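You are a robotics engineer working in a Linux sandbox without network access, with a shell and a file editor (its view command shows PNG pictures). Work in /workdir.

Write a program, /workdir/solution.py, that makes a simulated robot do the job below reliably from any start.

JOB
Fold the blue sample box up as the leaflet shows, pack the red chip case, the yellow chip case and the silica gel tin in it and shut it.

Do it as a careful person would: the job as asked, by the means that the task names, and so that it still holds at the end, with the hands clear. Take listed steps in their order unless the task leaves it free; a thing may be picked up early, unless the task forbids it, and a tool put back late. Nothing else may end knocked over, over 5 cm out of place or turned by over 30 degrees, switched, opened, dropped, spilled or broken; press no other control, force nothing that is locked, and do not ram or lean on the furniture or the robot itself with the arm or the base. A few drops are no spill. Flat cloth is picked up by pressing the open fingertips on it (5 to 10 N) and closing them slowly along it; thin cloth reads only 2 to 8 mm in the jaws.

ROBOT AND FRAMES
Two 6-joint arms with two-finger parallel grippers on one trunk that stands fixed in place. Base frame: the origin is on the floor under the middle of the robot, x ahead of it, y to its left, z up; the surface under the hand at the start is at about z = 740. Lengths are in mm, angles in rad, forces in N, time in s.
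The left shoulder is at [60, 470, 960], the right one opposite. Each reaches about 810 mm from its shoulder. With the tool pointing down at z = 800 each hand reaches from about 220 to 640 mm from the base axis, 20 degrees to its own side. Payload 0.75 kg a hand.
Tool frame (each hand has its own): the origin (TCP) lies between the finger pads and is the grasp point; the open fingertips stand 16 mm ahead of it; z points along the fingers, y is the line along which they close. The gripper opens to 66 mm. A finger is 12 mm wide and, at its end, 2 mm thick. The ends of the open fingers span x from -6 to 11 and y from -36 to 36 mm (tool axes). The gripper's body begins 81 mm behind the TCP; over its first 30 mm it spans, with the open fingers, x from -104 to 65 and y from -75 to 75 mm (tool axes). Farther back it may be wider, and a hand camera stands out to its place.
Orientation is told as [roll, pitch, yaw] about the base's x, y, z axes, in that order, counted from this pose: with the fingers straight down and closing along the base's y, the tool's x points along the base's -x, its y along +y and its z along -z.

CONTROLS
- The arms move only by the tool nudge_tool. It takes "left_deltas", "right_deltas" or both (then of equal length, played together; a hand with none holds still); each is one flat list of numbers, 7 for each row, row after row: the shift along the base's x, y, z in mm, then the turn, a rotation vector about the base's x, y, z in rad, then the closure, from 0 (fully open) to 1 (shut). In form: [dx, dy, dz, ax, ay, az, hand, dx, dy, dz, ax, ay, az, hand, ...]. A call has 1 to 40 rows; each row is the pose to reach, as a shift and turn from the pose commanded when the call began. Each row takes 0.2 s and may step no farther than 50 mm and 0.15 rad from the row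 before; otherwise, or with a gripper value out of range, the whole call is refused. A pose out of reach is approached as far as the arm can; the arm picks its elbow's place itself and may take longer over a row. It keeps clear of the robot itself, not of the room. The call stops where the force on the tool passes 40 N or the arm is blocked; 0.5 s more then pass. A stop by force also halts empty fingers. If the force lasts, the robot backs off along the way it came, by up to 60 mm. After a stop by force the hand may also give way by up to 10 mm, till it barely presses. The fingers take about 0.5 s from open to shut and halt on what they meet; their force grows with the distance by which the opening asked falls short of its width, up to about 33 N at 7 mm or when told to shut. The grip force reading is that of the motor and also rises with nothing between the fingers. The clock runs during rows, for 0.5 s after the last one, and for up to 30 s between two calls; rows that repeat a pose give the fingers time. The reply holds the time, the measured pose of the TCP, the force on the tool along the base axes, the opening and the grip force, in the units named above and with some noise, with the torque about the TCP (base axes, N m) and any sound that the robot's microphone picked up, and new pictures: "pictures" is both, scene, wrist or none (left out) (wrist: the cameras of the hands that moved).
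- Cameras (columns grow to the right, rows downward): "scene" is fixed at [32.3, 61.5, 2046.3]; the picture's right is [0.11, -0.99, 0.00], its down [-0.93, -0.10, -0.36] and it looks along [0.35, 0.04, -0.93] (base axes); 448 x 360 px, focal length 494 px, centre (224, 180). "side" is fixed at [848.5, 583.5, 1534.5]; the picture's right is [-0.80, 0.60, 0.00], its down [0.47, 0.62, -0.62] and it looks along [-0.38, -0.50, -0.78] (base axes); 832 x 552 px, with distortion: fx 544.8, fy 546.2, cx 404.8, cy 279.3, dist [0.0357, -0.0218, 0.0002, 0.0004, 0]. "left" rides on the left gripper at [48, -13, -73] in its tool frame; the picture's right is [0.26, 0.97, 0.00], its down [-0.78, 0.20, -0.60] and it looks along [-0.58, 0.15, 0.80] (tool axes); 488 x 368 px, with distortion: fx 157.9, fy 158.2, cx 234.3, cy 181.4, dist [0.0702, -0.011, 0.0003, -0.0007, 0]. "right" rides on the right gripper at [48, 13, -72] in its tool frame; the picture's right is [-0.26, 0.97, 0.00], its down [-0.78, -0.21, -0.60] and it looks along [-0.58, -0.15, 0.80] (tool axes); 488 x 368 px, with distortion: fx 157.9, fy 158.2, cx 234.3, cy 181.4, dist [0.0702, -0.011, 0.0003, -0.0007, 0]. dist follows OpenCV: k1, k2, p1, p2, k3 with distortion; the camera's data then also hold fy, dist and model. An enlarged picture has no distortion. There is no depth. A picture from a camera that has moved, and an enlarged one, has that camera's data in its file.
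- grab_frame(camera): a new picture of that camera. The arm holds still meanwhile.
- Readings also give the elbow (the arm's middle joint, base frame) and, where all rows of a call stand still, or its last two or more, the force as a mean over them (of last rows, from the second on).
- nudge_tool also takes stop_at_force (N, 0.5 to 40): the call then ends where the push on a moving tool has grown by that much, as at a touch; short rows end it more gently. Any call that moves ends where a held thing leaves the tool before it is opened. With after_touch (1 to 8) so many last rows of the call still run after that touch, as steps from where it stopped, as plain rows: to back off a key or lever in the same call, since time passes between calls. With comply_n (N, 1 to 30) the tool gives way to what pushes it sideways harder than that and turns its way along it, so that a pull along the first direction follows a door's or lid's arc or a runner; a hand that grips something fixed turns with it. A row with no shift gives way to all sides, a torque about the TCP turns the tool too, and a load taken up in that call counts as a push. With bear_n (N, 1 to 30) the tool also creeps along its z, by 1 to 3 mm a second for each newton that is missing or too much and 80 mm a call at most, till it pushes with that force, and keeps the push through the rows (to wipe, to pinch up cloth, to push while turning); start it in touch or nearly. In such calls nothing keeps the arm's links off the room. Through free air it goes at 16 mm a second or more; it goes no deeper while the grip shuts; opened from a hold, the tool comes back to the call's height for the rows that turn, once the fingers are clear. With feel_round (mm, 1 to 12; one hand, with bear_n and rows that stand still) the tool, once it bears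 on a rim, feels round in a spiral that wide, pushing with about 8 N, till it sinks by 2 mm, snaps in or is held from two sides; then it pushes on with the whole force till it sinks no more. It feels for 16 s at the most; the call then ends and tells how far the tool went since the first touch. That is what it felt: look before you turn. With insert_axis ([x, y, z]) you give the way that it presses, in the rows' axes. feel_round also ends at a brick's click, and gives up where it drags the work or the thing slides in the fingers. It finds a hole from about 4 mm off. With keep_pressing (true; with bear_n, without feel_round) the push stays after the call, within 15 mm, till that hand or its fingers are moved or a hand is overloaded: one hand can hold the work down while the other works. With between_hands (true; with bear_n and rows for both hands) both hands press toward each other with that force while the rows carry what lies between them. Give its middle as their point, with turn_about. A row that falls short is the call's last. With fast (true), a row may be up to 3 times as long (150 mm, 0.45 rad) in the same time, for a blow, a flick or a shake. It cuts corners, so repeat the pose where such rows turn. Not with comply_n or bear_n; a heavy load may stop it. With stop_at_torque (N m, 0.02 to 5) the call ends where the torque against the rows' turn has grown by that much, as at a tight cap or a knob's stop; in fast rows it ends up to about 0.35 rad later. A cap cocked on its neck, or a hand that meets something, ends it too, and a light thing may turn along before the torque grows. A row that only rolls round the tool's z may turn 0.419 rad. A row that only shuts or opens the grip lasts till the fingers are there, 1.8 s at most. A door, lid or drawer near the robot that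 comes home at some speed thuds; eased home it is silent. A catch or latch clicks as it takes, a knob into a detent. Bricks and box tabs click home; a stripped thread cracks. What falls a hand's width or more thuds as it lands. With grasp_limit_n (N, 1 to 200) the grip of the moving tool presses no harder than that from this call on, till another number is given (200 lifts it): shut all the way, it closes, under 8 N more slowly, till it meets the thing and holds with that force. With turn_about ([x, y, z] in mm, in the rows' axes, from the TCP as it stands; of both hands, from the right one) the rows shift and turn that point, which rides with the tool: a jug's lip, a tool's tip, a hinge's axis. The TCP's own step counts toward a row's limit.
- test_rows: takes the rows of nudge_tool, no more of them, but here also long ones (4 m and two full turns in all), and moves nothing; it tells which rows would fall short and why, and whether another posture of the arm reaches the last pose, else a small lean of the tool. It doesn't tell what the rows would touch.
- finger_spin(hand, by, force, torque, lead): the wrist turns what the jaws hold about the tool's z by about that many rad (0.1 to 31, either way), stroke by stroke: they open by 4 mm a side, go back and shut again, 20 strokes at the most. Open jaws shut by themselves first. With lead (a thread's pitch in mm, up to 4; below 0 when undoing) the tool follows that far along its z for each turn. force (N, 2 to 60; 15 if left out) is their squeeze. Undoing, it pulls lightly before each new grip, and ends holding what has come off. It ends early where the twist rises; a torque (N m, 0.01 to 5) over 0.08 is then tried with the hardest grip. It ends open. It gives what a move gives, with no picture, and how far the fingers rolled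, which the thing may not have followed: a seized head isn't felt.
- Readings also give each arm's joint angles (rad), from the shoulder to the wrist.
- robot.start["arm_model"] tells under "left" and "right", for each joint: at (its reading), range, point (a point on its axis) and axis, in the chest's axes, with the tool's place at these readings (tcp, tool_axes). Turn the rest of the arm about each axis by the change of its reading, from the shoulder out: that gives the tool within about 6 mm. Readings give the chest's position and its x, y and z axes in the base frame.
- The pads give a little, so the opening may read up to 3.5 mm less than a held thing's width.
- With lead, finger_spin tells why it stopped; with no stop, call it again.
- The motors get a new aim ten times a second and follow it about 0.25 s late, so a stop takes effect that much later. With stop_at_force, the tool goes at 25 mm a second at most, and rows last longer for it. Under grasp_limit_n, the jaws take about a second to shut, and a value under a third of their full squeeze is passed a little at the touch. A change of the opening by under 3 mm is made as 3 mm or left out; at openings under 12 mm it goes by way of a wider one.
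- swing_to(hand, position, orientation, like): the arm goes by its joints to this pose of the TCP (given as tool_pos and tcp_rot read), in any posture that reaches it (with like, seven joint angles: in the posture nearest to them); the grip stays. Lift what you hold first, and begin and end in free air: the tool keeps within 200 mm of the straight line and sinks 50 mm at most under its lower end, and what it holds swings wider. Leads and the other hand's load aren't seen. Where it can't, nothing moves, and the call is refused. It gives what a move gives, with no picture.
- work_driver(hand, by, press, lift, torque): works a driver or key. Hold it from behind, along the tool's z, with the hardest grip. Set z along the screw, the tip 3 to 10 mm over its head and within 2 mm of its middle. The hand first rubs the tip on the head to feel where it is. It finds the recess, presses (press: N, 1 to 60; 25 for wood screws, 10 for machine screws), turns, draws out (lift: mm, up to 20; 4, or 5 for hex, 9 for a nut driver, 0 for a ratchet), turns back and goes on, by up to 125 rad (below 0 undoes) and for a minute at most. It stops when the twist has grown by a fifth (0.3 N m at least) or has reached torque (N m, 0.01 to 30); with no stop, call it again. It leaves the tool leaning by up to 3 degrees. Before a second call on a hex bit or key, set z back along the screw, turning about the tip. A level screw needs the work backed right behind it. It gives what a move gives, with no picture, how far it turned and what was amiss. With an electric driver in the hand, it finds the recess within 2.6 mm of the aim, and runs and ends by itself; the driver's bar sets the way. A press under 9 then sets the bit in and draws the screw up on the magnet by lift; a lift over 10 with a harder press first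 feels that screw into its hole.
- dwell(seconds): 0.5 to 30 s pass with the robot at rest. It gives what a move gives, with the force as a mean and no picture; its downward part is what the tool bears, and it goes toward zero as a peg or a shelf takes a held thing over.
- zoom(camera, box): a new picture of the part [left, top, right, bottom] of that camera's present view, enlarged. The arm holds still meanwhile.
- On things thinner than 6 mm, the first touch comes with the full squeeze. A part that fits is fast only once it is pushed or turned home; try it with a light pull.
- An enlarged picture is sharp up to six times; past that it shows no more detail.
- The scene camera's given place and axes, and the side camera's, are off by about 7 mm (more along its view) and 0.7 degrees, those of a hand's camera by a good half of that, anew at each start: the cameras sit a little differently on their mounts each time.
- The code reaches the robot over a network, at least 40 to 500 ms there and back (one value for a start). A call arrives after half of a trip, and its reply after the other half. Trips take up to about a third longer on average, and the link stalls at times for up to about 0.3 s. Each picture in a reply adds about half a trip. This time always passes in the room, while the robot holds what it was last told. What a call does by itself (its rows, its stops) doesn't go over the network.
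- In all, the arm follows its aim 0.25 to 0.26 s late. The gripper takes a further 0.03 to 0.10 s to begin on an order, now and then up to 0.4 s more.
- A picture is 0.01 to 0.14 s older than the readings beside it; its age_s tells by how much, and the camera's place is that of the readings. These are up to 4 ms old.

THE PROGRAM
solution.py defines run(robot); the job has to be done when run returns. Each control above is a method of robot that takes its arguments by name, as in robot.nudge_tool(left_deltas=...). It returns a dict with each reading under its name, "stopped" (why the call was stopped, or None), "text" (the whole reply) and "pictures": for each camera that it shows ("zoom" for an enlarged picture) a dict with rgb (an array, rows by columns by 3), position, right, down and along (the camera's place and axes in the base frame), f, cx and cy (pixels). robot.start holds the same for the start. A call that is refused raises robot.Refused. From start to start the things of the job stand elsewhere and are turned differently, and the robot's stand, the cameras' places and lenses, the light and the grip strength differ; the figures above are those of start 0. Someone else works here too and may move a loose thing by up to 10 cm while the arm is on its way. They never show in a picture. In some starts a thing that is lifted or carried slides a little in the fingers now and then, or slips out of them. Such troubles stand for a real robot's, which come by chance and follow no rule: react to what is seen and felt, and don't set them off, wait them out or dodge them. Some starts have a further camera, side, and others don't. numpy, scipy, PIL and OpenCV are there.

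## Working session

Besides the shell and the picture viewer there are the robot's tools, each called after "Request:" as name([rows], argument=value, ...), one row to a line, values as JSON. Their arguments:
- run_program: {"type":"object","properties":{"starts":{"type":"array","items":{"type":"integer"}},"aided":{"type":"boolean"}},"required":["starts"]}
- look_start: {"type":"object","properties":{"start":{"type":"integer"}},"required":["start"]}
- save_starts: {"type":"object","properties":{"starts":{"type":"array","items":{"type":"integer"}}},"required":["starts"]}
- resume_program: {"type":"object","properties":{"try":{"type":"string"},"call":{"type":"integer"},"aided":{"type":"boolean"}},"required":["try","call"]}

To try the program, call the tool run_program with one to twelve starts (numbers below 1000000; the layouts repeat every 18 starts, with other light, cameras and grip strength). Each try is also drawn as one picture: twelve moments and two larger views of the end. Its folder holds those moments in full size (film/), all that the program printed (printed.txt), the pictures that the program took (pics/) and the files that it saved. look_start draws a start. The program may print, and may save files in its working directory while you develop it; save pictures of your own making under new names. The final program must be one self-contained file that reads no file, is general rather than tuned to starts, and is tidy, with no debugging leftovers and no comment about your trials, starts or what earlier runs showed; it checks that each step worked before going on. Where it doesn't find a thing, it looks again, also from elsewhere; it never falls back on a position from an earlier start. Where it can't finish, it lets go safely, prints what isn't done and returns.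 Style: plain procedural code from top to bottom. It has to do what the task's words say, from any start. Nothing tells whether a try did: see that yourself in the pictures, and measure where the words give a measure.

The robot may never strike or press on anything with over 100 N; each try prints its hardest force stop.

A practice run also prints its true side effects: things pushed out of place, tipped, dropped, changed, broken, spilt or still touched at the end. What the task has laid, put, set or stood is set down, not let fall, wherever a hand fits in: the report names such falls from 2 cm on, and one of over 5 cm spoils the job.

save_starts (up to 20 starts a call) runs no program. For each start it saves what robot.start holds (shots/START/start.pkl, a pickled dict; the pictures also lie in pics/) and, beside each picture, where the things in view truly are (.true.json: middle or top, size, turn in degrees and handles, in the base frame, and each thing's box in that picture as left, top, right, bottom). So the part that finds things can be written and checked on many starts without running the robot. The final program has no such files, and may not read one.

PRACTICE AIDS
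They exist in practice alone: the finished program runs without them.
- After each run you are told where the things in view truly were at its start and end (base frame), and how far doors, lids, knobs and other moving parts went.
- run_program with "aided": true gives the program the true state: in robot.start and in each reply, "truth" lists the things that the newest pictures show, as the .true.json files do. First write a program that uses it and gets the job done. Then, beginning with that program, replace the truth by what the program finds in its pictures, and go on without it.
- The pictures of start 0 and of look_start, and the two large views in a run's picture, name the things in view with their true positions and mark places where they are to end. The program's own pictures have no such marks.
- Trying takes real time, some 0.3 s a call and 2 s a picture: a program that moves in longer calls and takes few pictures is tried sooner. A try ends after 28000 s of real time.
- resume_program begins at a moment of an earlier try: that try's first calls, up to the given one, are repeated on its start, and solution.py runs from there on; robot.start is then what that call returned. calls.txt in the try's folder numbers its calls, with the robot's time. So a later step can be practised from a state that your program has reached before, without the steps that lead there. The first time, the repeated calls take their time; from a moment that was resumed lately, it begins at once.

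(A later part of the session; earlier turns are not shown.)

```bash
cd /workdir && cat src/p1.py src/p2.py
```

```text
"""Folds the sample box, packs the two chip cases and the silica gel tin in it, and shuts it."""
from functools import partial
from itertools import product

import cv2
import numpy as np
from numpy import radians as rad
from scipy.ndimage import map_coordinates
from scipy.spatial import ConvexHull
from scipy.spatial.transform import Rotation

# ---------------------------------------------------------------- basics

HANDS = ("left", "right")
SIGN = {"left": 1.0, "right": -1.0}
TABLE = 740.0
DOWN = np.diag([-1.0, 1.0, -1.0])
UP = np.array([0.0, 0.0, 1.0])
TIP = np.array([3.4, 0.0, 16.0])
OPEN = 66.0
JOINTS = [0, 1, 3, 4, 5, 6]
Q_LOW = np.array([-3.05, -1.81, 0.3, -3.05, -1.83, -3.05])
Q_HIGH = np.array([3.05, 1.22, 3.1, 3.05, 2.19, 3.05])
SAG = np.array([0, 0.00276, 0.0023, 0.006, 0.008, 0])
RUB = np.array([0.002, 0.003, 0.0027, 0.002, 0.003, 0.002])
RUB_LOAD = np.array([0, 0.0016, 0.0015, 0, 0, 0])
CREEP = np.array([0.2, 0.1, 0.25, 0.2, 0.2, 0.2])
STIFF = np.array([73.0, 280, 300, 90, 140, 15])
S = {}


class Trouble(Exception):
    """A step has not gone as it should."""


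def require(condition, trouble):
    if not condition:
        raise Trouble(trouble)


def unit(v):
    v = np.asarray(v, float)
    return v / np.linalg.norm(v)


def turn(v):
    return cv2.Rodrigues(np.asarray(v, float))[0]


def turn_of(R):
    return Rotation.from_matrix(R).as_rotvec()


def rot_x(a):
    c, s = np.cos(a), np.sin(a)
    return np.array([[1, 0, 0], [0, c, -s], [0, s, c]])


def rot_y(a):
    c, s = np.cos(a), np.sin(a)
    return np.array([[c, 0, s], [0, 1, 0], [-s, 0, c]])


def rot_z(a):
    c, s = np.cos(a), np.sin(a)
    return np.array([[c, -s, 0], [s, c, 0], [0, 0, 1]])


def wrap(a):
    return (a + np.pi) % (2 * np.pi) - np.pi


# ---------------------------------------------------------------- the arms' model

def chain(hand, q):
    """Joint axes, points on them, and the TCP's place and axes."""
    m = SIGN[hand]
    shoulder = np.array([60.0, 470.0 * m, 960.0])
    upper = rot_z(-m * q[0]) @ rot_y(q[1])
    elbow = shoulder + upper @ [59.7, 0, 299.9]
    fore = upper @ rot_y(q[2])
    wrist = elbow + 299.85 * fore[:, 2]
    palm = fore @ rot_z(-m * q[3]) @ rot_y(q[4])
    R = palm @ rot_z(-m * q[5])
    axes = np.array([-m * UP, upper[:, 1], upper[:, 1], -m * fore[:, 2], palm[:, 1], -m * R[:, 2]])
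    points = np.array([shoulder, shoulder, elbow, elbow, wrist, wrist])
    return axes, points, wrist + 199.75 * R[:, 2], R


def torques(axes, points, at, force):
    return (axes * np.cross((at - points) / 1000, force)).sum(1)


def weight_torques(hand, q):
    axes, points, _, R = chain(hand, q)
    shoulder, elbow, wrist = points[1], points[2], points[4]
    masses = [(0.79, 0.25 * shoulder + 0.75 * elbow, 2), (0.73, 0.37 * elbow + 0.63 * wrist, 3),
              (0.7, wrist + R @ [-8, 0, 104], 6)]
    return sum(torques(axes, points, at, -9.81 * kg * UP) * (np.arange(6) < n) for kg, at, n in masses)


def true_pose(hand, q, errors=None, load=None):
    """Where the TCP truly is at these joint readings."""
    e = S["errors"][hand] if errors is None else errors
    load = weight_torques(hand, q) if load is None else load
    _, points, p, R = chain(hand, q + e[:6] + e[6:12] * load)
    lean = turn([e[15], e[16], 0])
    return points[0] + e[12:15] + lean @ (p - points[0]), lean @ R


def ideal_joints(hand, p, R):
    m = SIGN[hand]
    w = p - 199.75 * R[:, 2] - [60.0, 470.0 * m, 960.0]
    upper, fore, bend = np.hypot(59.7, 299.9), 299.85, np.arctan2(59.7, 299.9)
    heading = np.arctan2(w[1], w[0])
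    elbow = np.arccos(np.clip((w @ w - upper ** 2 - fore ** 2) / (2 * upper * fore), -1, 0.99))
    lift = np.arctan2(np.hypot(w[0], w[1]), w[2]) - np.arctan2(fore * np.sin(elbow), upper + fore * np.cos(elbow))
    M = (rot_z(heading) @ rot_y(lift + elbow)).T @ R
    return np.array([-m * heading, lift - bend, elbow + bend, -m * np.arctan2(M[1, 2], M[0, 2]),
                     np.arccos(np.clip(M[2, 2], -1, 1)), -m * np.arctan2(M[2, 1], -M[2, 0])])


def joints_for(hand, tip, R, q, hold=0.0):
    """The joint readings that truly put the fingertips here; hold resists changes of the wrist's joints from q."""
    start, q = q, q.copy()
    damping = np.array([3, 3, 3, hold, 3, hold]) ** 2
    for _ in range(20):
        p, turned = true_pose(hand, q)
        now = p + turned @ TIP
        miss = np.r_[tip - now, 40 * turn_of(R @ turned.T)]
        axes, points, _, _ = chain(hand, q + S["errors"][hand][:6])
        J = np.hstack([np.cross(axes, now - points), 40 * axes]).T
        step = np.linalg.solve(J.T @ J + np.diag(damping) + np.eye(6), J.T @ miss + damping * (start - q) * (hold > 0))
        q = np.clip(q + step * min(1, 0.4 / (np.abs(step).max() + 1e-9)), Q_LOW, Q_HIGH)
        if np.abs(step).max() < 2e-4:
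            break
    return q, np.linalg.norm(miss)


def posture(hand, tip, R):
    """The joints for this pose, with the wrist bent the usual way."""
    return joints_for(hand, tip, R, np.clip(ideal_joints(hand, tip - R @ TIP, R), Q_LOW, Q_HIGH), 2.0)[0]


def reach_with(hand, tip, q):
    """Puts the fingertips here by the first three joints alone."""
    q = q.copy()
    for _ in range(12):
        p, R = true_pose(hand, q)
        axes, points, _, _ = chain(hand, q)
        J = np.cross(axes[:3], p + R @ TIP - points[:3]).T
        step = np.linalg.solve(J.T @ J + 900 * np.eye(3), J.T @ (tip - p - R @ TIP))
        q[:3] = np.clip(q[:3] + step, Q_LOW[:3], Q_HIGH[:3])
        if np.abs(step).max() < 2e-4:
            break
    return q


# ---------------------------------------------------------------- moving

def read_pose(reply, hand):
    R = Rotation.from_euler("xyz", reply[hand + "_tcp_rot"]).as_matrix() @ DOWN
    return np.array(reply[hand + "_tool_pos"], float), R


def take(reply):
    """Notes a reply's readings, with the joint angles sharpened by the finer reading of the TCP."""
    for hand in HANDS:
        if hand + "_joint angles" in reply:
            q = np.array(reply[hand + "_joint angles"], float)[JOINTS]
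            axes, points, p, _ = chain(hand, q)
            J = np.cross(axes, p - points).T
            miss = np.array(reply[hand + "_tool_pos"]) - p
            S["q"][hand] = q + J.T @ np.linalg.solve(J @ J.T + 300 ** 2 * np.eye(3), miss)
            S["gap"][hand] = reply[hand + "_finger_gap"]
    S["clicked"] |= "click" in str(reply.get("heard"))
    return reply


def order(control, **arguments):
    try:
        return take(getattr(S["robot"], control)(**arguments))
    except S["robot"].Refused as refusal:
        raise Trouble(f"{control} was refused: {refusal}") from refusal


def tip_now(hand):
    p, R = true_pose(hand, S["q"][hand])
    return p + R @ TIP, R


def aim_for(hand, q, way, push):
    """The joint aim that brings the soft, rubbing joints to q, coming this way and pushing so."""
    load = weight_torques(hand, q)
    axes, points, p, R = chain(hand, q)
    return (q - SAG * load + way * (RUB + RUB_LOAD * np.abs(load))
            + torques(axes, points, p + R @ TIP, push) / STIFF)


def send(aims, grips, **options):
    """Plays joint aims (one list a hand) as rows of nudge_tool."""
    hands = list(aims)
    rows = {h: [] for h in hands}
    last = {h: S["aim"][h] for h in hands}
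    for k in range(len(aims[hands[0]])):
        legs = {}
        for h in hands:
            (p0, R0), last[h] = last[h], chain(h, aims[h][k])[2:]
            legs[h] = (p0, R0, last[h][0] - p0, turn_of(last[h][1] @ R0.T))
        parts = 1 + int(max(max(np.linalg.norm(leg[2]) / 49, np.linalg.norm(leg[3]) / 0.145) for leg in legs.values()))
        for h, (p0, R0, shift, swing) in legs.items():
            rows[h] += [(p0 + shift * t, turn(swing * t) @ R0, grips[h][k]) for t in np.arange(1, parts + 1) / parts]
    total = len(rows[hands[0]])
    size = int(np.ceil(total / np.ceil(total / 40)))
    for first in range(0, total, size):
        call, ends = {k: v for k, v in options.items() if k != "pictures" or first + size >= total}, {}
        for h in hands:
            p0, R0 = S["aim"][h]
            flat = []
            for p, R, grip in rows[h][first:first + size]:
                flat += [*(p - p0), *turn_of(R @ R0.T), grip]
            call[h + "_deltas"], ends[h] = [float(v) for v in flat], ((p, R), grip)
        reply = order("nudge_tool", **call)
        for h in hands:
            S["aim"][h], S["grip"][h] = ends[h]
            if reply["stopped"]:
                S["aim"][h], S["push"][h] = chain(h, aim_for(h, S["q"][h], 0, np.zeros(3)))[2:], np.zeros(3)
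                S["grip"][h] = 1 - S["gap"][h] / OPEN if ends[h][1] < 1 else 1.0
        require(not reply["stopped"], reply["stopped"])
    return reply


def play(paths, rest=1, **options):
    """Follows paths of (joints, grip, push), one a hand, making up for sag and friction."""
    count = max(len(path) for path in paths.values())
    aims, grips = {h: [] for h in paths}, {h: [] for h in paths}
    before = {h: (S["q"][h], S["grip"][h], S["push"][h]) for h in paths}
    ways = {h: np.zeros(6) for h in paths}

    def add(states):
        for h, (q, grip, push) in states.items():
            aims[h].append(aim_for(h, q, ways[h], push))
            grips[h].append(grip)
    for k in range(count + rest):
        here = {h: path[min(k, len(path) - 1)] for h, path in paths.items()}
        old = ways
        ways = {h: np.clip((1 - CREEP) * old[h] + (here[h][0] - before[h][0]) / 0.001, -1, 1) for h in paths}
        if any(np.abs(ways[h] - old[h])[:3].max() > 0.9 for h in paths):
            add(before)
        add(here)
        before = here
    ways = {h: np.zeros(6) for h in paths}
    add(before)
    for h in paths:
        p, R = true_pose(h, before[h][0])
        S["goal"][h], S["push"][h] = (p + R @ TIP, R), before[h][2]
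    return send(aims, grips, **options)


def to(p, R=None, gap=None, push=(0, 0, 0), step=30, free=False):
    """A way point for the point between the fingertips, step mm a row; a free move turns the wrist joint by joint."""
    return {"p": np.asarray(p, float), "R": R, "gap": gap, "push": np.asarray(push, float), "step": step, "free": free}


def leg(hand, start, w, least):
    """The joints, grip, push and pose of each row from this start to a way point."""
    q, grip, push, p, R = start
    R1 = R if w["R"] is None else w["R"]
    grip1 = grip if w["gap"] is None else float(np.clip(1 - w["gap"] / OPEN, 0, 1))
    q0, q1 = q, posture(hand, w["p"], R1) if w["free"] else q
    swing, rows = turn_of(R1 @ R.T), []
    n = int(0.99 + max(least, np.linalg.norm(w["p"] - p) / w["step"], np.linalg.norm(swing) / min(0.125, 0.015 * w["step"]),
                       np.abs(q1 - q0).max() / 0.2, np.linalg.norm(w["push"] - push) / 2.5, abs(grip1 - grip) * 3))
    for t in np.arange(1, n + 1) / n:
        pose = p + (w["p"] - p) * t, turn(swing * t) @ R
        if w["free"]:
            q = reach_with(hand, pose[0], np.r_[q[:3], (q0 + (q1 - q0) * t)[3:]])
        else:
            q, miss = joints_for(hand, *pose, q, 8.0)
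            require(miss < 15, f"a place is out of the {hand} hand's reach")
        rows.append((q, grip + (grip1 - grip) * t, push + (w["push"] - push) * t, *pose))
    return rows


def move(routes, **options):
    """Takes the hands through their way points; they reach their first, their second and so on together."""
    paths = {h: [(S["q"][h], S["grip"][h], S["push"][h], *tip_now(h))] for h in routes}
    for k in range(max(len(route) for route in routes.values())):
        going = [h for h in routes if k < len(routes[h])]
        rows = max(len(leg(h, paths[h][-1], routes[h][k], 1)) for h in going)
        for h in going:
            paths[h] += leg(h, paths[h][-1], routes[h][k], rows)
    reply = play({h: [row[:3] for row in path[1:]] for h, path in paths.items()}, **options)
    for h, route in routes.items():
        if route[-1]["free"]:
            anchor(h)
    return reply


def anchor(hand):
    """After a move through free air: a clear miss shows that the robot's command has shifted against the aim."""
    (goal, R_goal), (p, R), (aim, R_aim) = S["goal"][hand], tip_now(hand), S["aim"][hand]
    twist = R @ R_goal.T
    if np.linalg.norm(p - goal) > 3 or np.linalg.norm(turn_of(twist)) > 0.04:
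        S["aim"][hand] = aim + p - R @ TIP - goal + R_goal @ TIP, twist @ R_aim


def attitude(heading, tilt, roll):
    """Tool axes: leaning tilt degrees from straight down toward heading, then rolled about the fingers."""
    return rot_z(np.radians(heading)) @ rot_y(-np.radians(tilt)) @ DOWN @ rot_z(np.radians(roll))


def swing(hand, q):
    p, R = chain(hand, q)[2:]
    like = np.insert(q, 2, 0.0)
    order("swing_to", hand=hand, position=p.tolist(), like=like.tolist(),
          orientation=Rotation.from_matrix(R @ DOWN).as_euler("xyz").tolist())
    S["aim"][hand], S["push"][hand] = (p, R), np.zeros(3)


# ---------------------------------------------------------------- the box's model
# Box frame: origin under the middle of the floor panel, v toward the lid, z up, and u across,
# from the side of the hand nearer the lid ("-") to that of the hand nearer the front ("+").

CARD = 2.7
SLOTS = np.array([[(27 * s, -78, CARD), (63 * s, -78, CARD)] for s in (-1, 1)])


def both_halves(half):
    return half + [(-u, v) for u, v in half[::-1]]


def make_panels():
    """name, parent, a point of the crease, the crease's axis, outline in the flat blank."""
    panels = [
        ("floor", None, (0, 0), (1, 0), both_halves([(81.5, -86.6), (81.5, 86.6)])),
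        ("front", "floor", (0, -86.6), (-1, 0), both_halves([(81.5, -86.6), (83.1, -92), (83.1, -137.6)])),
        ("top", "front", (0, -137.6), (-1, 0), both_halves([(78.7, -137.6), (78.5, -144.4)])),
        ("inner", "top", (0, -144.4), (-1, 0),
         both_halves([(78.5, -144.4), (75, -192), (63, -192), (60, -195), (30, -195), (27, -192)])),
        ("back", "floor", (0, 86.6), (1, 0), both_halves([(81.5, 86.6), (81.5, 137.5)])),
        ("lid", "back", (0, 137.5), (1, 0), both_halves([(77.8, 137.5), (77.8, 300.4)])),
        ("flap", "lid", (0, 300.4), (1, 0), both_halves([(72, 300.4), (60.2, 342)]))]
    wing = [(77, 143.8), (85.7, 145.4), (93.5, 150.5), (103, 160.6), (111.7, 174), (120.1, 190.7), (120.1, 276), (77, 293)]
    ear = [(84.8, 83.2), (84.8, 141.5), (120.2, 141.5), (130.6, 121.5), (130.6, 83.2)]
    for s, tag in ((-1, "-"), (1, "+")):
        panels += [
            ("side" + tag, "floor", (81.5 * s, 0), (0, -s),
             [(u * s, v) for u, v in [(81.5, -83.2), (132.7, -83.2), (132.7, 83.2), (81.5, 83.2)]]),
            ("front_ear" + tag, "side" + tag, (0, -83.2), (-1, 0), [(u * s, -v) for u, v in ear]),
            ("back_ear" + tag, "side" + tag, (0, 83.2), (1, 0), [(u * s, v) for u, v in ear]),
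            ("wing" + tag, "lid", (77 * s, 0), (0, -s), [(u * s, v) for u, v in wing])]
    return panels


PANELS = make_panels()
PART = {panel[0]: i for i, panel in enumerate(PANELS)}


def make_blank():
    """The flat blank as a picture of panel numbers, 1 mm a pixel, with the origin at (400, 400)."""
< truncated lines 362-455 >
...(piece).equations for piece in BODY[hand]] for hand in HANDS}
STAND = block((100, 140, 180), np.arange(-650, 651, 15), (770, 835))


def arm_hulls(hand, q, gap):
    """Convex pieces of the gripper, the two fingers first, and of the arm."""
    p, R = true_pose(hand, q)
    pieces = [(FINGER + [0, gap / 2, 0]) * [1, s, 1] for s in (1, -1)] + BODY[hand]
    points = chain(hand, q + S["errors"][hand][:6])[1] + S["errors"][hand][12:15]
    cube = block((-28, 28), (-28, 28), (-28, 28))
    return [piece @ R.T + p for piece in pieces] + [np.vstack([cube + points[2], cube + points[4]]),
                                                    np.vstack([1.5 * cube + points[1], 1.5 * cube + points[2]])]


def ease(hand, tip, R, near=STAND[:1], gap=None):
    """The least margin of a pose to the arm's limits and to these points; with a gap, the fingers count too."""
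    p = tip - R @ TIP
    q = np.degrees(ideal_joints(hand, p, R))
    stretch = np.linalg.norm(p - 199.75 * R[:, 2] - [60, 470 * SIGN[hand], 960])
    least = min((600 - stretch) / 1.5, 1.5 * (q[4] - 10), 2 * (122 - q[4]), 172 - np.abs(q[[2, 3, 5]]).max(), 2 * (68 - q[1]),
                (np.vstack(BODY[hand]) @ R[2]).min() + p[2] - TABLE)
    if least < -10:
        return least
    local = (np.vstack([STAND, near]) - p) @ R
    local = local[np.linalg.norm(local, axis=1) < 260]
    rooms = [(local, faces, 0) for faces in BODY_FACES[hand]]
    if gap is not None:
        rooms.append((np.column_stack([local[:, 0], np.abs(local[:, 1]) - gap / 2, local[:, 2]]), FINGER_FACES, 8))
    return min([least] + [(points @ faces[:, :3].T + faces[:, 3]).max(1).min(initial=99) + extra for points, faces, extra in rooms])


# ---------------------------------------------------------------- pictures

def make_view(name, picture):
    """A picture without distortion, with all that is needed to place its camera."""
    rgb, f = picture["rgb"], picture["f"]
    if "dist" in picture:
        K = np.array([[f, 0, picture["cx"] - 0.5], [0, picture.get("fy", f), picture["cy"] - 0.5], [0, 0, 1]])
        ideal = K.copy()
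        ideal[1, 1] = f
        maps = cv2.initUndistortRectifyMap(K, np.asarray(picture["dist"], float), None, ideal, rgb.shape[1::-1], cv2.CV_32FC1)
        rgb = cv2.remap(rgb, *maps, cv2.INTER_CUBIC)
    U, _, V = np.linalg.svd(np.column_stack([picture[k] for k in ("right", "down", "along")]))
    rgb = cv2.GaussianBlur(rgb.astype(np.float32), (0, 0), 0.7)
    return {"name": name, "rgb": rgb, "blue": rgb[..., 2] - rgb[..., 0], "bright": rgb.mean(2),
            "f": f, "centre": np.array([picture["cx"], picture["cy"]]) - 0.5,
            "read": (np.array(picture["position"], float), U @ V), "q": dict(S["q"]), "gap": dict(S["gap"]),
            "load": weight_torques(name, S["q"][name]) if name in HANDS else None}


def views_of(reply):
    return [make_view(name, picture) for name, picture in reply["pictures"].items()]


def scene():
    return make_view("scene", order("grab_frame", camera="scene")["pictures"]["scene"])


def scene_around(points, margin):
    """An enlarged picture of the scene camera that holds these points."""
    wide = S["wide"]
    camera = camera_of(wide)
    px = project(wide, camera, points)
    pad = margin * wide["f"] / np.linalg.norm(np.mean(points, 0) - camera[0])
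    size = np.array(wide["rgb"].shape[1::-1], float)
    low = np.clip(px.min(0) - pad, 0, size - 40)
    high = np.clip(px.max(0) + pad, low + 40, size)
    reply = order("zoom", camera="scene", box=[float(v) for v in (*low, *high)])
    return make_view("scene", reply["pictures"]["zoom"])


def camera_of(view, errors=None):
    """The camera's true place and axes."""
    name, (at, axes) = view["name"], view["read"]
    e = S["errors"][name] if errors is None else errors
    if name not in HANDS:
        return at + e[:3], turn(e[3:]) @ axes
    p0, R0 = chain(name, view["q"][name])[2:]
    p, R = true_pose(name, view["q"][name], e, view["load"])
    return p + R @ (R0.T @ (at - p0) + e[17:20]), R @ turn(e[20:23]) @ R0.T @ axes


def project(view, camera, points):
    local = (np.atleast_2d(points) - camera[0]) @ camera[1]
    return view["centre"] + view["f"] * local[:, :2] / np.maximum(local[:, 2:], 1e-3)


def robot_mask(view, camera):
    """The pixels that the arms may cover."""
    mask, near = np.zeros(view["rgb"].shape[:2], np.uint8), 12.0
    for hand in HANDS:
        hulls = arm_hulls(hand, view["q"][hand], view["gap"][hand])
        for hull in hulls[:2] if hand == view["name"] else hulls:
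            local = (hull - camera[0]) @ camera[1]
            ahead, behind = local[local[:, 2] >= near], local[local[:, 2] < near]
            local = np.array(list(ahead) + [a + (b - a) * (a[2] - near) / (a[2] - b[2]) for a in ahead for b in behind])
            if len(local) > 2:
                px = np.round(view["centre"] + view["f"] * local[:, :2] / local[:, 2:]).astype(np.int32)
                cv2.fillPoly(mask, [cv2.convexHull(px)], 1)
    return cv2.dilate(mask, np.ones((5, 5), np.uint8))


def sample(image, px, fill=0.0, order=1):
    return map_coordinates(image, [px[..., 1], px[..., 0]], order=order, cval=fill)


def is_blue(blue, bright):
    return blue > 12 + 0.12 * bright


def plan_of(view, image, xs, ys, z=TABLE):
    """The picture as it lies on a level plane: rows along x, columns along y."""
    X, Y = np.meshgrid(xs, ys, indexing="ij")
    px = project(view, camera_of(view), np.column_stack([X.ravel(), Y.ravel(), np.full(X.size, z)]))
    px = np.clip(px, -99, 9999).reshape(*X.shape, 2).astype(np.float32)
    return cv2.remap(image, px[..., 0], px[..., 1], cv2.INTER_LINEAR)


# ---------------------------------------------------------------- finding the box

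def model_edges(view, camera, box, inner):
    """Where the box's blue should end in a view: at its outline and, if inner, at the brown cut edges within it."""
    frames = panel_frames(box)
    world, face = placed(frames, RIM_PANEL, RIM_AT), frames[0][RIM_PANEL][:, :, 2]
    out = np.einsum("nij,nj->ni", frames[0][RIM_PANEL], RIM_OUT)
    depth = (world - camera[0]) @ camera[1][:, 2]
    pixel, along = np.maximum(depth, 20) / view["f"], np.cross(out, face)
    across = np.cross(along, world - camera[0])
    sight = np.linalg.norm(across, axis=1) / np.linalg.norm(world - camera[0], axis=1)
    across /= np.linalg.norm(across, axis=1)[:, None] + 1e-9
    cut = RIM_CUT & (((camera[0] - world) * out).sum(1) > 0)
    slant, spread = (face * across).sum(1), (out * across).sum(1)
    seen = (depth > 20) & (sight > 0.4) & (first_hit(frames, camera[0], world + 0.8 * out) > -4)
    found = []
    for way in (1, -1):
        side = np.where(cut, -1, 1) * way * np.sign(slant)
        corner = world + face * (side * CARD / 2)[:, None]
        def card(mm):
            return np.isfinite(first_hit(frames, camera[0], corner + across * (way * mm)[:, None]))
        outline = (way * spread > 0.12) & ~card(1 + 2 * pixel) & ~card(3.5 + 3 * pixel)
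        stripe = inner & cut & (CARD * np.abs(slant) > 1.8 * pixel) & card(-1.5 - pixel)
        for i in np.flatnonzero(seen & (outline | stripe)):
            found.append([RIM_PANEL[i], *(RIM_AT[i] + [0, 0, side[i] * CARD / 2]), *corner[i], *along[i], *(way * across[i]), outline[i]])
    found = np.array(found).reshape(-1, 14)
    px = project(view, camera, found[:, 4:7])
    normal = (project(view, camera, found[:, 4:7] + found[:, 7:10]) - px)[:, ::-1] * [1, -1]
    normal *= np.sign(((project(view, camera, found[:, 4:7] + found[:, 10:13]) - px) * normal).sum(1))[:, None]
    return found[:, 0].astype(int), found[:, 1:4], px, normal / (np.linalg.norm(normal, axis=1)[:, None] + 1e-9), found[:, 13] > 0


def find_edges(view, camera, box, reach):
    """Matches the model's edges with the places where the picture's blue ends, within reach pixels."""
    panel, flat, px, normal, outline = model_edges(view, camera, box, reach <= 8)
    steps = np.arange(-reach - 3, reach + 3.01, 0.5)
    line = px[:, None] + steps[None, :, None] * normal[:, None]
    blue, bright = sample(view["blue"], line), sample(view["bright"], line)
    hidden = sample(robot_mask(view, camera), line, 1, 0)
    beyond = np.where(outline[:, None], blue[:, 12:], np.minimum(blue[:, 9:-3], blue[:, 11:-1]))
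    good = (is_blue(blue[:, :-12], bright[:, :-12]) & (beyond < 0.45 * blue[:, :-12])
            & (bright[:, 12:] > 0.45 * bright[:, :-12]) & (hidden[:, 12:] + hidden[:, :-12] == 0))
    drop = np.where(good, blue[:, 4:-8] - blue[:, 8:-4], 0)
    best, rows = (drop * (1 - 0.5 * np.abs(steps[6:-6]) / reach)).argmax(1), np.arange(len(px))
    found = (drop[rows, best] > 6) & (best > 0) & (best < drop.shape[1] - 1)
    near = np.clip(best[:, None] + np.arange(-3, 4), 0, drop.shape[1] - 1)
    weight = np.maximum(drop[rows[:, None], near] - 0.5 * drop[rows, best][:, None], 0) + 1e-9
    shift = (weight * steps[6:-6][near]).sum(1) / weight.sum(1)
    return {"panel": panel[found], "flat": flat[found], "normal": normal[found], "px": (px + shift[:, None] * normal)[found],
            "sought": panel[hidden[:, len(steps) // 2] == 0]}


def fit_edges(views, start, spread, unpack, reaches):
    """Robust least squares over the values that unpack(view, x) turns into a camera and a box.
    Also gives, for each panel, how many edge points were met and how many were sought."""
    x = start.copy()
    for reach in reaches:
        edges, slopes = [find_edges(view, *unpack(view, x), reach) for view in views], []
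        for view, e in zip(views, edges):
            def misses(y):
                camera, box = unpack(view, y)
                return ((project(view, camera, placed(panel_frames(box), e["panel"], e["flat"])) - e["px"]) * e["normal"]).sum(1)
            r = misses(x)
            J = np.zeros((len(r), len(x)))
            for i in view["uses"][spread[view["uses"]] > 0]:
                J[:, i] = (misses(x + 0.01 * spread * (np.arange(len(x)) == i)) - r) / 0.01
            slopes.append((r, J))
        r, J = np.concatenate([s[0] for s in slopes]), np.vstack([s[1] for s in slopes])
        prior = np.divide(x - start, spread, out=np.zeros(len(x)), where=spread > 0)
        step = np.zeros(len(x))
        for _ in range(6):
            w = 1 / (1 + ((r + J @ step) / (0.3 * reach)) ** 2) / (0.5 * reach) ** 2
            step = -np.linalg.solve(J.T @ (J * w[:, None]) + np.eye(len(x)), J.T @ (w * r) + prior)
        x += step * spread
    met = np.concatenate([e["panel"] for e in edges])[np.abs(r + J @ step) < 1.3]
    return x, np.bincount(met, minlength=len(PANELS)), np.bincount(np.concatenate([e["sought"] for e in edges]), minlength=len(PANELS))


def search_box(view, box):
    """Tries all places and turns of the box, folded as given, on the blue of a view from above."""
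    cell, half = 4.0, 95
    xs, ys = np.arange(230 - half * cell, 680 + half * cell, cell), np.arange(-400 - half * cell, 400 + half * cell, cell)
    score = np.where(is_blue(view["blue"], view["bright"]), 1, -1).astype(np.float32) * (robot_mask(view, camera_of(view)) == 0)
    plan, eye, best = plan_of(view, score, xs, ys), camera_of(view)[0] - [420, 0, TABLE], (-np.inf, box)
    for yaw in rad(np.arange(0, 360, 3)):
        shape = np.zeros((2 * half + 1,) * 2, np.uint8)
        for hull in box_hulls(np.r_[0, 0, yaw, box[3:]]):
            shadow = eye + (hull - [0, 0, TABLE] - eye) * eye[2] / (eye[2] + TABLE - hull[:, 2:])
            cv2.fillPoly(shape, [np.round(shadow[:, 1::-1] / cell + half).astype(np.int32)], 1)
        pattern = 2.0 * shape - cv2.dilate(shape, np.ones((11, 11), np.uint8))
        match = cv2.matchTemplate(plan, pattern.astype(np.float32), cv2.TM_CCORR) / np.abs(pattern).sum()
        i, j = np.unravel_index(match.argmax(), match.shape)
        if match[i, j] > best[0]:
            best = (match[i, j], np.r_[xs[i + half], ys[j + half], yaw, box[3:]])
    return best[1]


def likeness(view):
    """Gives a measure of how well a state of the box explains a view's blue and the brown cut edges within it."""
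    camera = camera_of(view)
    tint = view["blue"] / (view["bright"] + 15)
    filled = cv2.morphologyEx(tint, cv2.MORPH_CLOSE, np.ones((9, 9), np.uint8))
    clear = (robot_mask(view, camera) == 0) & (view["bright"] > 6)
    area = (np.where(cv2.dilate(filled, np.ones((3, 3), np.uint8)) > 0.3, 1, -1) * clear).astype(np.float32)
    stripes = cv2.GaussianBlur(np.clip((np.minimum(filled, 0.6 * filled) - tint - 0.08) / 0.3, 0, 1) * clear, (0, 0), 1.5)

    def pixels(points):
        return [np.round(8 * np.clip(project(view, camera, points), -999, 999)).astype(np.int32)]

    def measure(hulls, slots):
        drawn = np.zeros(area.shape, np.uint8)
        for hull in sorted(hulls, key=lambda hull: -np.linalg.norm(hull.mean(0) - camera[0])):
            cv2.fillPoly(drawn, pixels(hull), 1, shift=3)
            cv2.polylines(drawn, pixels(hull), True, 2, 2, shift=3)
        for slot in slots:
            cv2.polylines(drawn, pixels(slot), False, 2, 6, shift=3)
        return area[drawn > 0].sum() + 6 * stripes[drawn == 2].sum()
    return measure


def search_folds(views, guess, loose):
    """Tries all angles of the loose folds, one by one, and small shifts of the whole box."""
    measures, each = [likeness(view) for view in views], np.eye(len(guess))
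    angles, most = rad(np.arange(-20, 101, 4)), rad([92 if panel[0] == "back" else 110 for panel in PANELS[1:]])

    def score(box):
        hulls, slots = box_hulls(box), SLOTS @ rot_z(box[2]).T + [*box[:2], TABLE]
        return (sum(measure(hulls, slots) for measure in measures) - 100 * np.minimum(np.abs(box - guess)[3:], 0.5).sum()
                - 1e5 * np.maximum(box[3:] - most, 0).sum())
    box = guess
    for _ in range(3):
        for i in loose:
            ways = [each[i]] + [each[i] - each[j] for j in loose if PANELS[j - 2][1] == PANELS[i - 2][0]]
            box = max([box] + [box + (angle - box[i]) * way for angle in angles for way in ways], key=score)
        for way in (3 * each[0], 3 * each[1], 0.02 * each[2]):
            box = max((box + k * way for k in range(-6, 7)), key=score)
    return box


def fit_all(views, box, box_spread, spreads, reaches):
    """Fits the box and, as far as their spreads let them, the errors of the cameras and arms."""
    ends = np.cumsum([len(box)] + [len(s) for s in spreads.values()])
    span = {name: slice(a, b) for name, a, b in zip(spreads, ends, ends[1:])}
    for view in views:
        view["uses"] = np.r_[0:len(box), span[view["name"]]]
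    x, met, sought = fit_edges(views, np.concatenate([box] + [S["errors"][name] for name in spreads]),
                               np.concatenate([box_spread, *spreads.values()]),
                               lambda view, x: (camera_of(view, x[span[view["name"]]]), x[:len(box)]), reaches)
    return x[:len(box)], {name: x[span[name]] for name in spreads}, met, sought
```

```bash
cd /workdir && sed -n 38,140p src/p2.py
```

```text
def make_blank():
    """The flat blank as a picture of panel numbers, 1 mm a pixel, with the origin at (400, 400)."""
    blank = np.full((801, 801), 99, np.uint8)
    for i, panel in enumerate(PANELS):
        cv2.fillPoly(blank, [np.round(np.array(panel[4])[:, ::-1] + 400).astype(np.int32)], i)
    return blank


BLANK = make_blank()


def panel_at(flat):
    cell = np.clip(np.round(flat[..., :2] + 400), 0, 800).astype(int)
    return BLANK[cell[..., 0], cell[..., 1]]


def make_rim():
    """Points along the panels' outlines: panel, place, outward direction."""
    rim = []
    for i, panel in enumerate(PANELS):
        poly = np.array(panel[4], float)
        sense = np.sign(cv2.contourArea(poly.astype(np.float32), True))
        for a, b in zip(poly, np.roll(poly, -1, 0)):
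            length = np.linalg.norm(b - a)
            if length > 7:
                d = (b - a) / length
                for t in np.linspace(1.5, length - 1.5, 2 * max(1, int(length / 6)) + 1)[1::2]:
                    rim.append([i, *(a + d * t), CARD / 2, sense * d[1], -sense * d[0], 0])
    rim = np.array(rim)
    return rim[:, 0].astype(int), rim[:, 1:4], rim[:, 4:7]


RIM_PANEL, RIM_AT, RIM_OUT = make_rim()
RIM_CUT = panel_at(RIM_AT + 1.5 * RIM_OUT) == 99


def panel_frames(box):
    """box = x, y, yaw and the fold of each panel after the floor; gives each panel's turn and shift."""
    Rs, ts = [rot_z(box[2]) * [S["mirror"], 1, 1]], [np.array([box[0], box[1], TABLE])]
    for i, (_, parent, at, axis, _) in enumerate(PANELS[1:], 1):
        Q = rot_x(axis[0] * box[2 + i]) if axis[0] else rot_y(axis[1] * box[2 + i])
        pivot = np.array([*at, CARD / 2])
        Rs.append(Rs[PART[parent]] @ Q)
        ts.append(ts[PART[parent]] + Rs[PART[parent]] @ (pivot - Q @ pivot))
    return np.array(Rs), np.array(ts)


def placed(frames, panels, flat):
    """Points of the flat blank, carried along by their panels."""
    return np.einsum("nij,nj->ni", frames[0][panels], flat) + frames[1][panels]


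def rim_points(box):
    return placed(panel_frames(box), RIM_PANEL, RIM_AT)


def box_hulls(box):
    Rs, ts = panel_frames(box)
    return [np.array([[u, v, CARD / 2] for u, v in panel[4]]) @ R.T + t for panel, R, t in zip(PANELS, Rs, ts)]


def first_hit(frames, eye, points):
    """How far beyond each point the sight line through it first meets the card; below 0 where it is hidden."""
    length = np.linalg.norm(points - eye, axis=1)
    origins = np.einsum("pi,pij->pj", eye - frames[1], frames[0])[:, None]
    rays = np.einsum("ni,pij->pnj", (points - eye) / length[:, None], frames[0])
    far = (CARD / 2 - origins[..., 2]) / (rays[..., 2] + 1e-9)
    hits = (panel_at(origins + far[..., None] * rays) == np.arange(len(PANELS))[:, None]) & (far > 0)
    return np.where(hits, far, np.inf).min(0) - length


def named(name):
    """The places in the box's state of the folds with this name; without its sign it means both."""
    return [2 + i for part, i in PART.items() if name in (part, part.rstrip("+-"))]


def folds(name):
    return np.degrees(S["box"][named(name)])


def expect(**angles):
    for name, angle in angles.items():
        S["box"][named(name)] = rad(angle)


# ---------------------------------------------------------------- the hands' shape and room

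def block(xs, ys, zs):
    return np.array(list(product(xs, ys, zs)), float)


FINGER = np.vstack([block((-2, 9), (0, 2), (16,)), block((-27, 28), (3, 23), (-45,)), block((-22, 22), (5, 25), (-81,))])
BODY = {hand: [block((-24, 24), (-75, 75), (-81, -115)), block((20, 63), np.array([-13, 13]) - 13 * SIGN[hand], (-64, -92)),
               block((-106, -20), (-22, 22), (-84, -135)), block((-30, 30), (-30, 30), (-115, -220))] for hand in HANDS}
FINGER_FACES = ConvexHull(FINGER).equations
BODY_FACES = {hand: [ConvexHull(piece).equations for piece in BODY[hand]] for hand in HANDS}
STAND = block((100, 140, 180), np.arange(-650, 651, 15), (770, 835))


def arm_hulls(hand, q, gap):
    """Convex pieces of the gripper, the two fingers first, and of the arm."""
```

```bash
cd /workdir && cat src/p3.py src/p4.py
```

```text
# ---------------------------------------------------------------- the work frame

def roles():
    """The hand nearer the lid and the hand nearer the front."""
    return HANDS[::S["mirror"]]


def station(x, y, yaw):
    """A place to work on the box, told for a lid on the robot's left and mirrored for one on its right."""
    return np.array([x, y * S["mirror"], rad(yaw) if S["mirror"] > 0 else np.pi - rad(yaw)])


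def way_to(goal, count):
    here = S["box"][:3]
    return here + np.linspace(0, 1, count)[:, None] * np.r_[goal[:2] - here[:2], wrap(goal[2] - here[2])]


def lay(place=None, z=0, pitch=0, roll=0, about=(0, 0, 0)):
    """Sets the work frame: the box here or at this place, raised by z, its front up by pitch and its "-" side by roll."""
    x, y, yaw = S["box"][:3] if place is None else place
    flat = rot_z(yaw) * [S["mirror"], 1, 1]
    axes = flat @ rot_x(-rad(pitch)) @ rot_y(rad(roll))
    S["frame"] = np.array([x, y, TABLE + z]) + (flat - axes) @ about, axes


def D(u, v, z):
    """A direction in the work frame."""
    return S["frame"][1] @ [u, v, z]


def B(u, v, z):
    """A point in the work frame."""
    return S["frame"][0] + D(u, v, z)


def tool(z, x):
    y = unit(np.cross(z, x))
    return np.column_stack([np.cross(y, unit(z)), y, unit(z)])


def A(heading, tilt, roll):
    """An attitude in the work frame."""
    R = attitude(heading, tilt, roll)
    return tool(D(*R[:, 2]), D(*R[:, 0]))


def cos_sin(degrees):
    return np.cos(rad(degrees)), np.sin(rad(degrees))


# ---------------------------------------------------------------- looking

ARM_SPREAD = np.r_[0.02, 0.02, 0.02, 0.05, 0.05, 0.05, 0, 0.001, 0.003, 0.005, 0.005, 0, 8, 8, 6, 0.008, 0.008,
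                   2, 2, 2, 0.006, 0.006, 0.006]
FIRST_SPREADS = {"scene": np.r_[6, 6, 8, 0.01, 0.01, 0.01], "left": ARM_SPREAD, "right": ARM_SPREAD}
LATER_SPREADS = {"scene": np.zeros(6), **{hand: np.r_[np.zeros(17), 1.5, 1.5, 1.5, 0.005, 0.005, 0.005] for hand in HANDS}}


def aside(hand):
    return np.array([290, 350 * SIGN[hand], TABLE + 225]), attitude(-70 * SIGN[hand], 8, 0)


def withdraw(hand):
    """Straight up, and then aside."""
    p = tip_now(hand)[0]
    return [to([p[0], p[1], max(p[2], TABLE + 160)], step=35), to(*aside(hand), OPEN, step=45, free=True)]


def fit_box(views, guess, loose):
    loose = [i for name in loose for i in named(name)]
    spread = np.r_[5, 5, 0.04, np.full(len(PANELS) - 1, 0.01)]
    spread[loose] = 0.1
    box, _, met, sought = fit_all(views, search_folds(views, guess, loose), spread, LATER_SPREADS, (8, 6, 4, 3, 2))
    return box, met.sum() / max(sought.sum(), 1)


def look(*loose):
    """Takes the hands aside and finds the box, and the folds named, which are only roughly known."""
    views = views_of(move({h: withdraw(h) for h in HANDS}, rest=2, pictures="wrist"))
    guess = S["box"]
    for tries_left in (3, 2, 1, 0):
        box, agreement = fit_box([scene_around(rim_points(guess), 45)] + views, guess, loose)
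        settled = np.abs(rim_points(box) - rim_points(guess)).max() < 45
        if agreement > 0.5 and (settled or not tries_left):
            S["box"] = box
            return lay()
        guess = search_box(scene(), box) if agreement <= 0.5 and tries_left % 2 else box
    raise Trouble("the box is not where and how it should be")


def survey():
    """Finds the flat blank, and from views of it the errors of the arms and cameras."""
    looks = [(-40, 150, 170, -40, 5, 0), (-50, 90, 110, -50, 20, 0), (-20, 110, 100, -95, 35, 60), (20, 120, 100, -90, 35, -50),
             (-40, 150, 90, -50, 10, -110), (-70, 140, 100, 0, 35, -60), (-60, 150, 90, -10, 30, 60), (-50, 150, 80, -50, 5, 100)]
    for _ in range(3):
        box = search_box(scene(), S["box"])
        S["mirror"] = 1 if np.cos(box[2]) > 0 else -1
        views = [scene_around(rim_points(box), 50)]
        x, y = np.clip(rim_points(box).mean(0)[:2], (380, -120), (500, 120))
        for dx, dy, dz, heading, tilt, roll in looks:
            views += views_of(move({h: [to([x + dx, y + dy * SIGN[h], TABLE + dz], attitude(heading * SIGN[h], tilt, roll * SIGN[h]),
                                           step=40, free=True)] for h in HANDS}, rest=2, pictures="wrist"))
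        move({h: withdraw(h) for h in HANDS})
        views.append(scene_around(rim_points(box), 50))
        box, errors, met, sought = fit_all(views, box, np.r_[30, 30, 0.1, np.zeros(len(PANELS) - 1)], FIRST_SPREADS,
                                           (28, 22, 16, 10, 6, 4, 2, 2))
        if met.sum() > 0.7 * sought.sum():
            S["box"], S["errors"] = box, errors
            return lay()
    raise Trouble("the flat box was not found")


# ---------------------------------------------------------------- finding the things to pack

THINGS = {"red chip case": 50, "yellow chip case": 50, "silica gel tin": 45}
TIN = "silica gel tin"
CELL = 2.5
XS, YS = np.arange(190, 820, CELL), np.arange(-650, 650, CELL)
GRID = np.dstack(np.meshgrid(XS, YS, indexing="ij"))
VIEWPOINTS = ((290, 350, -25), (330, 140, -60), (470, 420, -10), (470, 200, 0))
SURE = 0.6


def clear_plan(view, xs, ys, z):
    """A view on a level plane, as a share of the table's colour, and where no arm hides it."""
    plain = ~is_blue(view["blue"], view["bright"]) & (view["bright"] > 60)
    clear = plan_of(view, (1 - robot_mask(view, camera_of(view))) * (view["bright"] > 6), xs, ys, z)
    return (plan_of(view, view["rgb"] / np.median(view["rgb"][plain], 0), xs, ys, z),
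            cv2.erode(clear, np.ones((3, 3), np.uint8)) > 0)


def mean_over(image, pattern):
    return cv2.filter2D(image.astype(np.float32), -1, pattern.astype(np.float32), borderType=cv2.BORDER_CONSTANT) / np.abs(pattern).sum()


def spot(view, name, xs=XS, ys=YS):
    """The place and turn at which a view best shows this thing's outline and colour, and how well."""
    cell = xs[1] - xs[0]
    rgb, clear = clear_plan(view, xs, ys, TABLE + (17 if name == TIN else 10))
    dx, dy = np.gradient(np.log(rgb + 0.1), cell, axis=(0, 1))
    edges = ((dx + 1j * dy) ** 2).sum(2)
    edges *= clear / (np.abs(edges) + 0.02 ** 2)
    red, yellow = np.array([rgb[..., 0] - rgb[..., 1], rgb[..., :2].min(2) - rgb[..., 2]]) / (rgb.mean(2) + 0.1)
    redder = np.clip(red - np.maximum(yellow, 0), 0, 0.2) - np.clip(yellow - np.maximum(red, 0), 0, 0.2)
    x, y = np.mgrid[-int(50 / cell):int(50 / cell) + 1, -int(50 / cell):int(50 / cell) + 1] * cell
    best = -np.inf, None
    for yaw in [0] if name == TIN else rad(np.arange(0, 90, 3)):
        if name == TIN:
            out, across = np.hypot(x, y) - 22.5, np.arctan2(y, x)
        else:
            a, b = np.abs(x * np.cos(yaw) + y * np.sin(yaw)), np.abs(y * np.cos(yaw) - x * np.sin(yaw))
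            out, across = np.maximum(a, b) - 24.5, yaw + np.pi / 2 * (b > a)
        line, rim, around = np.exp(-(out / 1.8) ** 2), np.abs(out) < 5, (out > 8) & (out < 14)
        score = sum(mean_over(part(edges), pattern) * np.abs(pattern).sum() / line.sum()
                    for part in (np.real, np.imag) for pattern in [part(line * np.exp(2j * across))])
        score -= 0.4 * mean_over(np.abs(edges), around)
        if name == TIN:
            score += 2 * np.minimum(mean_over(rgb.min(2), out < -3) - mean_over(rgb.min(2), around), 0.15)
            score -= 5 * mean_over(np.abs(redder), rim) + 0.3 * mean_over(np.abs(edges), out < -4)
        else:
            score += np.clip(40 * mean_over(redder if name.startswith("red") else -redder, rim) - 0.15, -0.5, 0.3)
        i, j = np.unravel_index(score.argmax(), score.shape)
        if score[i, j] > best[0]:
            best = score[i, j], np.array([xs[i], ys[j], yaw])
    return best


def notice(name, views, *window):
    """Notes where these views show the thing, if they do."""
    score, place = max((spot(view, name, *window) for view in views), key=lambda found: found[0])
    if score > SURE:
        S["things"][name] = place
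    return score > SURE


def views_over_table(x, y, heading):
    reply = move({h: withdraw(h)[:1] + [to([x, y * SIGN[h], TABLE + 225], attitude(heading * SIGN[h], 10, 0), OPEN, step=45, free=True)]
                  for h in HANDS}, rest=2, pictures="wrist")
    return views_of(reply) + [scene_around(block((200, 760), (-20 * s, 620 * s), (TABLE,)), 0) for s in (1, -1)]


def find_thing(name):
    require(any(notice(name, views_over_table(*viewpoint)) for viewpoint in VIEWPOINTS), f"the {name} is not to be seen")
    move({h: withdraw(h) for h in HANDS})


def survey_table():
    """Finds the things, how far the bare table reaches around each place, and what may stand tall at its far end."""
    views, plain = views_over_table(*VIEWPOINTS[1]) + views_over_table(*VIEWPOINTS[0]), np.zeros(GRID.shape[:2], np.uint8)
    for view in views:
        (rgb, clear), eye = clear_plan(view, XS, YS, TABLE), camera_of(view)[0]
        slope = np.linalg.norm(np.gradient(cv2.GaussianBlur(np.log(rgb + 0.07), (0, 0), 2), CELL, axis=(0, 1)), axis=0).max(2)
        plain |= clear & (slope < 0.0045) & (rgb.mean(2) > 0.3) & (np.linalg.norm(GRID - eye[:2], axis=2) < eye[2] - TABLE)
    blank = (panel_at((GRID - S["box"][:2]) @ rot_z(S["box"][2])[:2, :2]) < 99).astype(np.uint8)
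    plain = cv2.morphologyEx(plain | cv2.dilate(blank, np.ones((15, 15), np.uint8)), cv2.MORPH_OPEN, np.ones((7, 7), np.uint8))
    parts = cv2.connectedComponents(plain, connectivity=4)[1]
    bare = cv2.morphologyEx((parts == np.median(parts[blank > 0])).astype(np.uint8), cv2.MORPH_CLOSE, np.ones((5, 5), np.uint8))
    S["bare"] = CELL * cv2.distanceTransform(np.pad(bare & ~blank, 1), cv2.DIST_L2, 5)[1:-1, 1:-1]
    for name in THINGS:
        if not notice(name, views):
            find_thing(name)
    tall = (cv2.dilate(bare, np.ones((7, 7), np.uint8)) == 0) & (GRID[..., 0] > 620) & (distance_to_things(GRID) > 60)
    S["tall"] = np.array([[x, y, TABLE + z] for x, y in GRID[::6, ::6][tall[::6, ::6]] for z in (50, 85, 120, 155)]).reshape(-1, 3)


def distance_to_things(places, but=None):
    return np.min([np.linalg.norm(places - place[:2], axis=-1) for name, place in S["things"].items() if name != but], axis=0)
```

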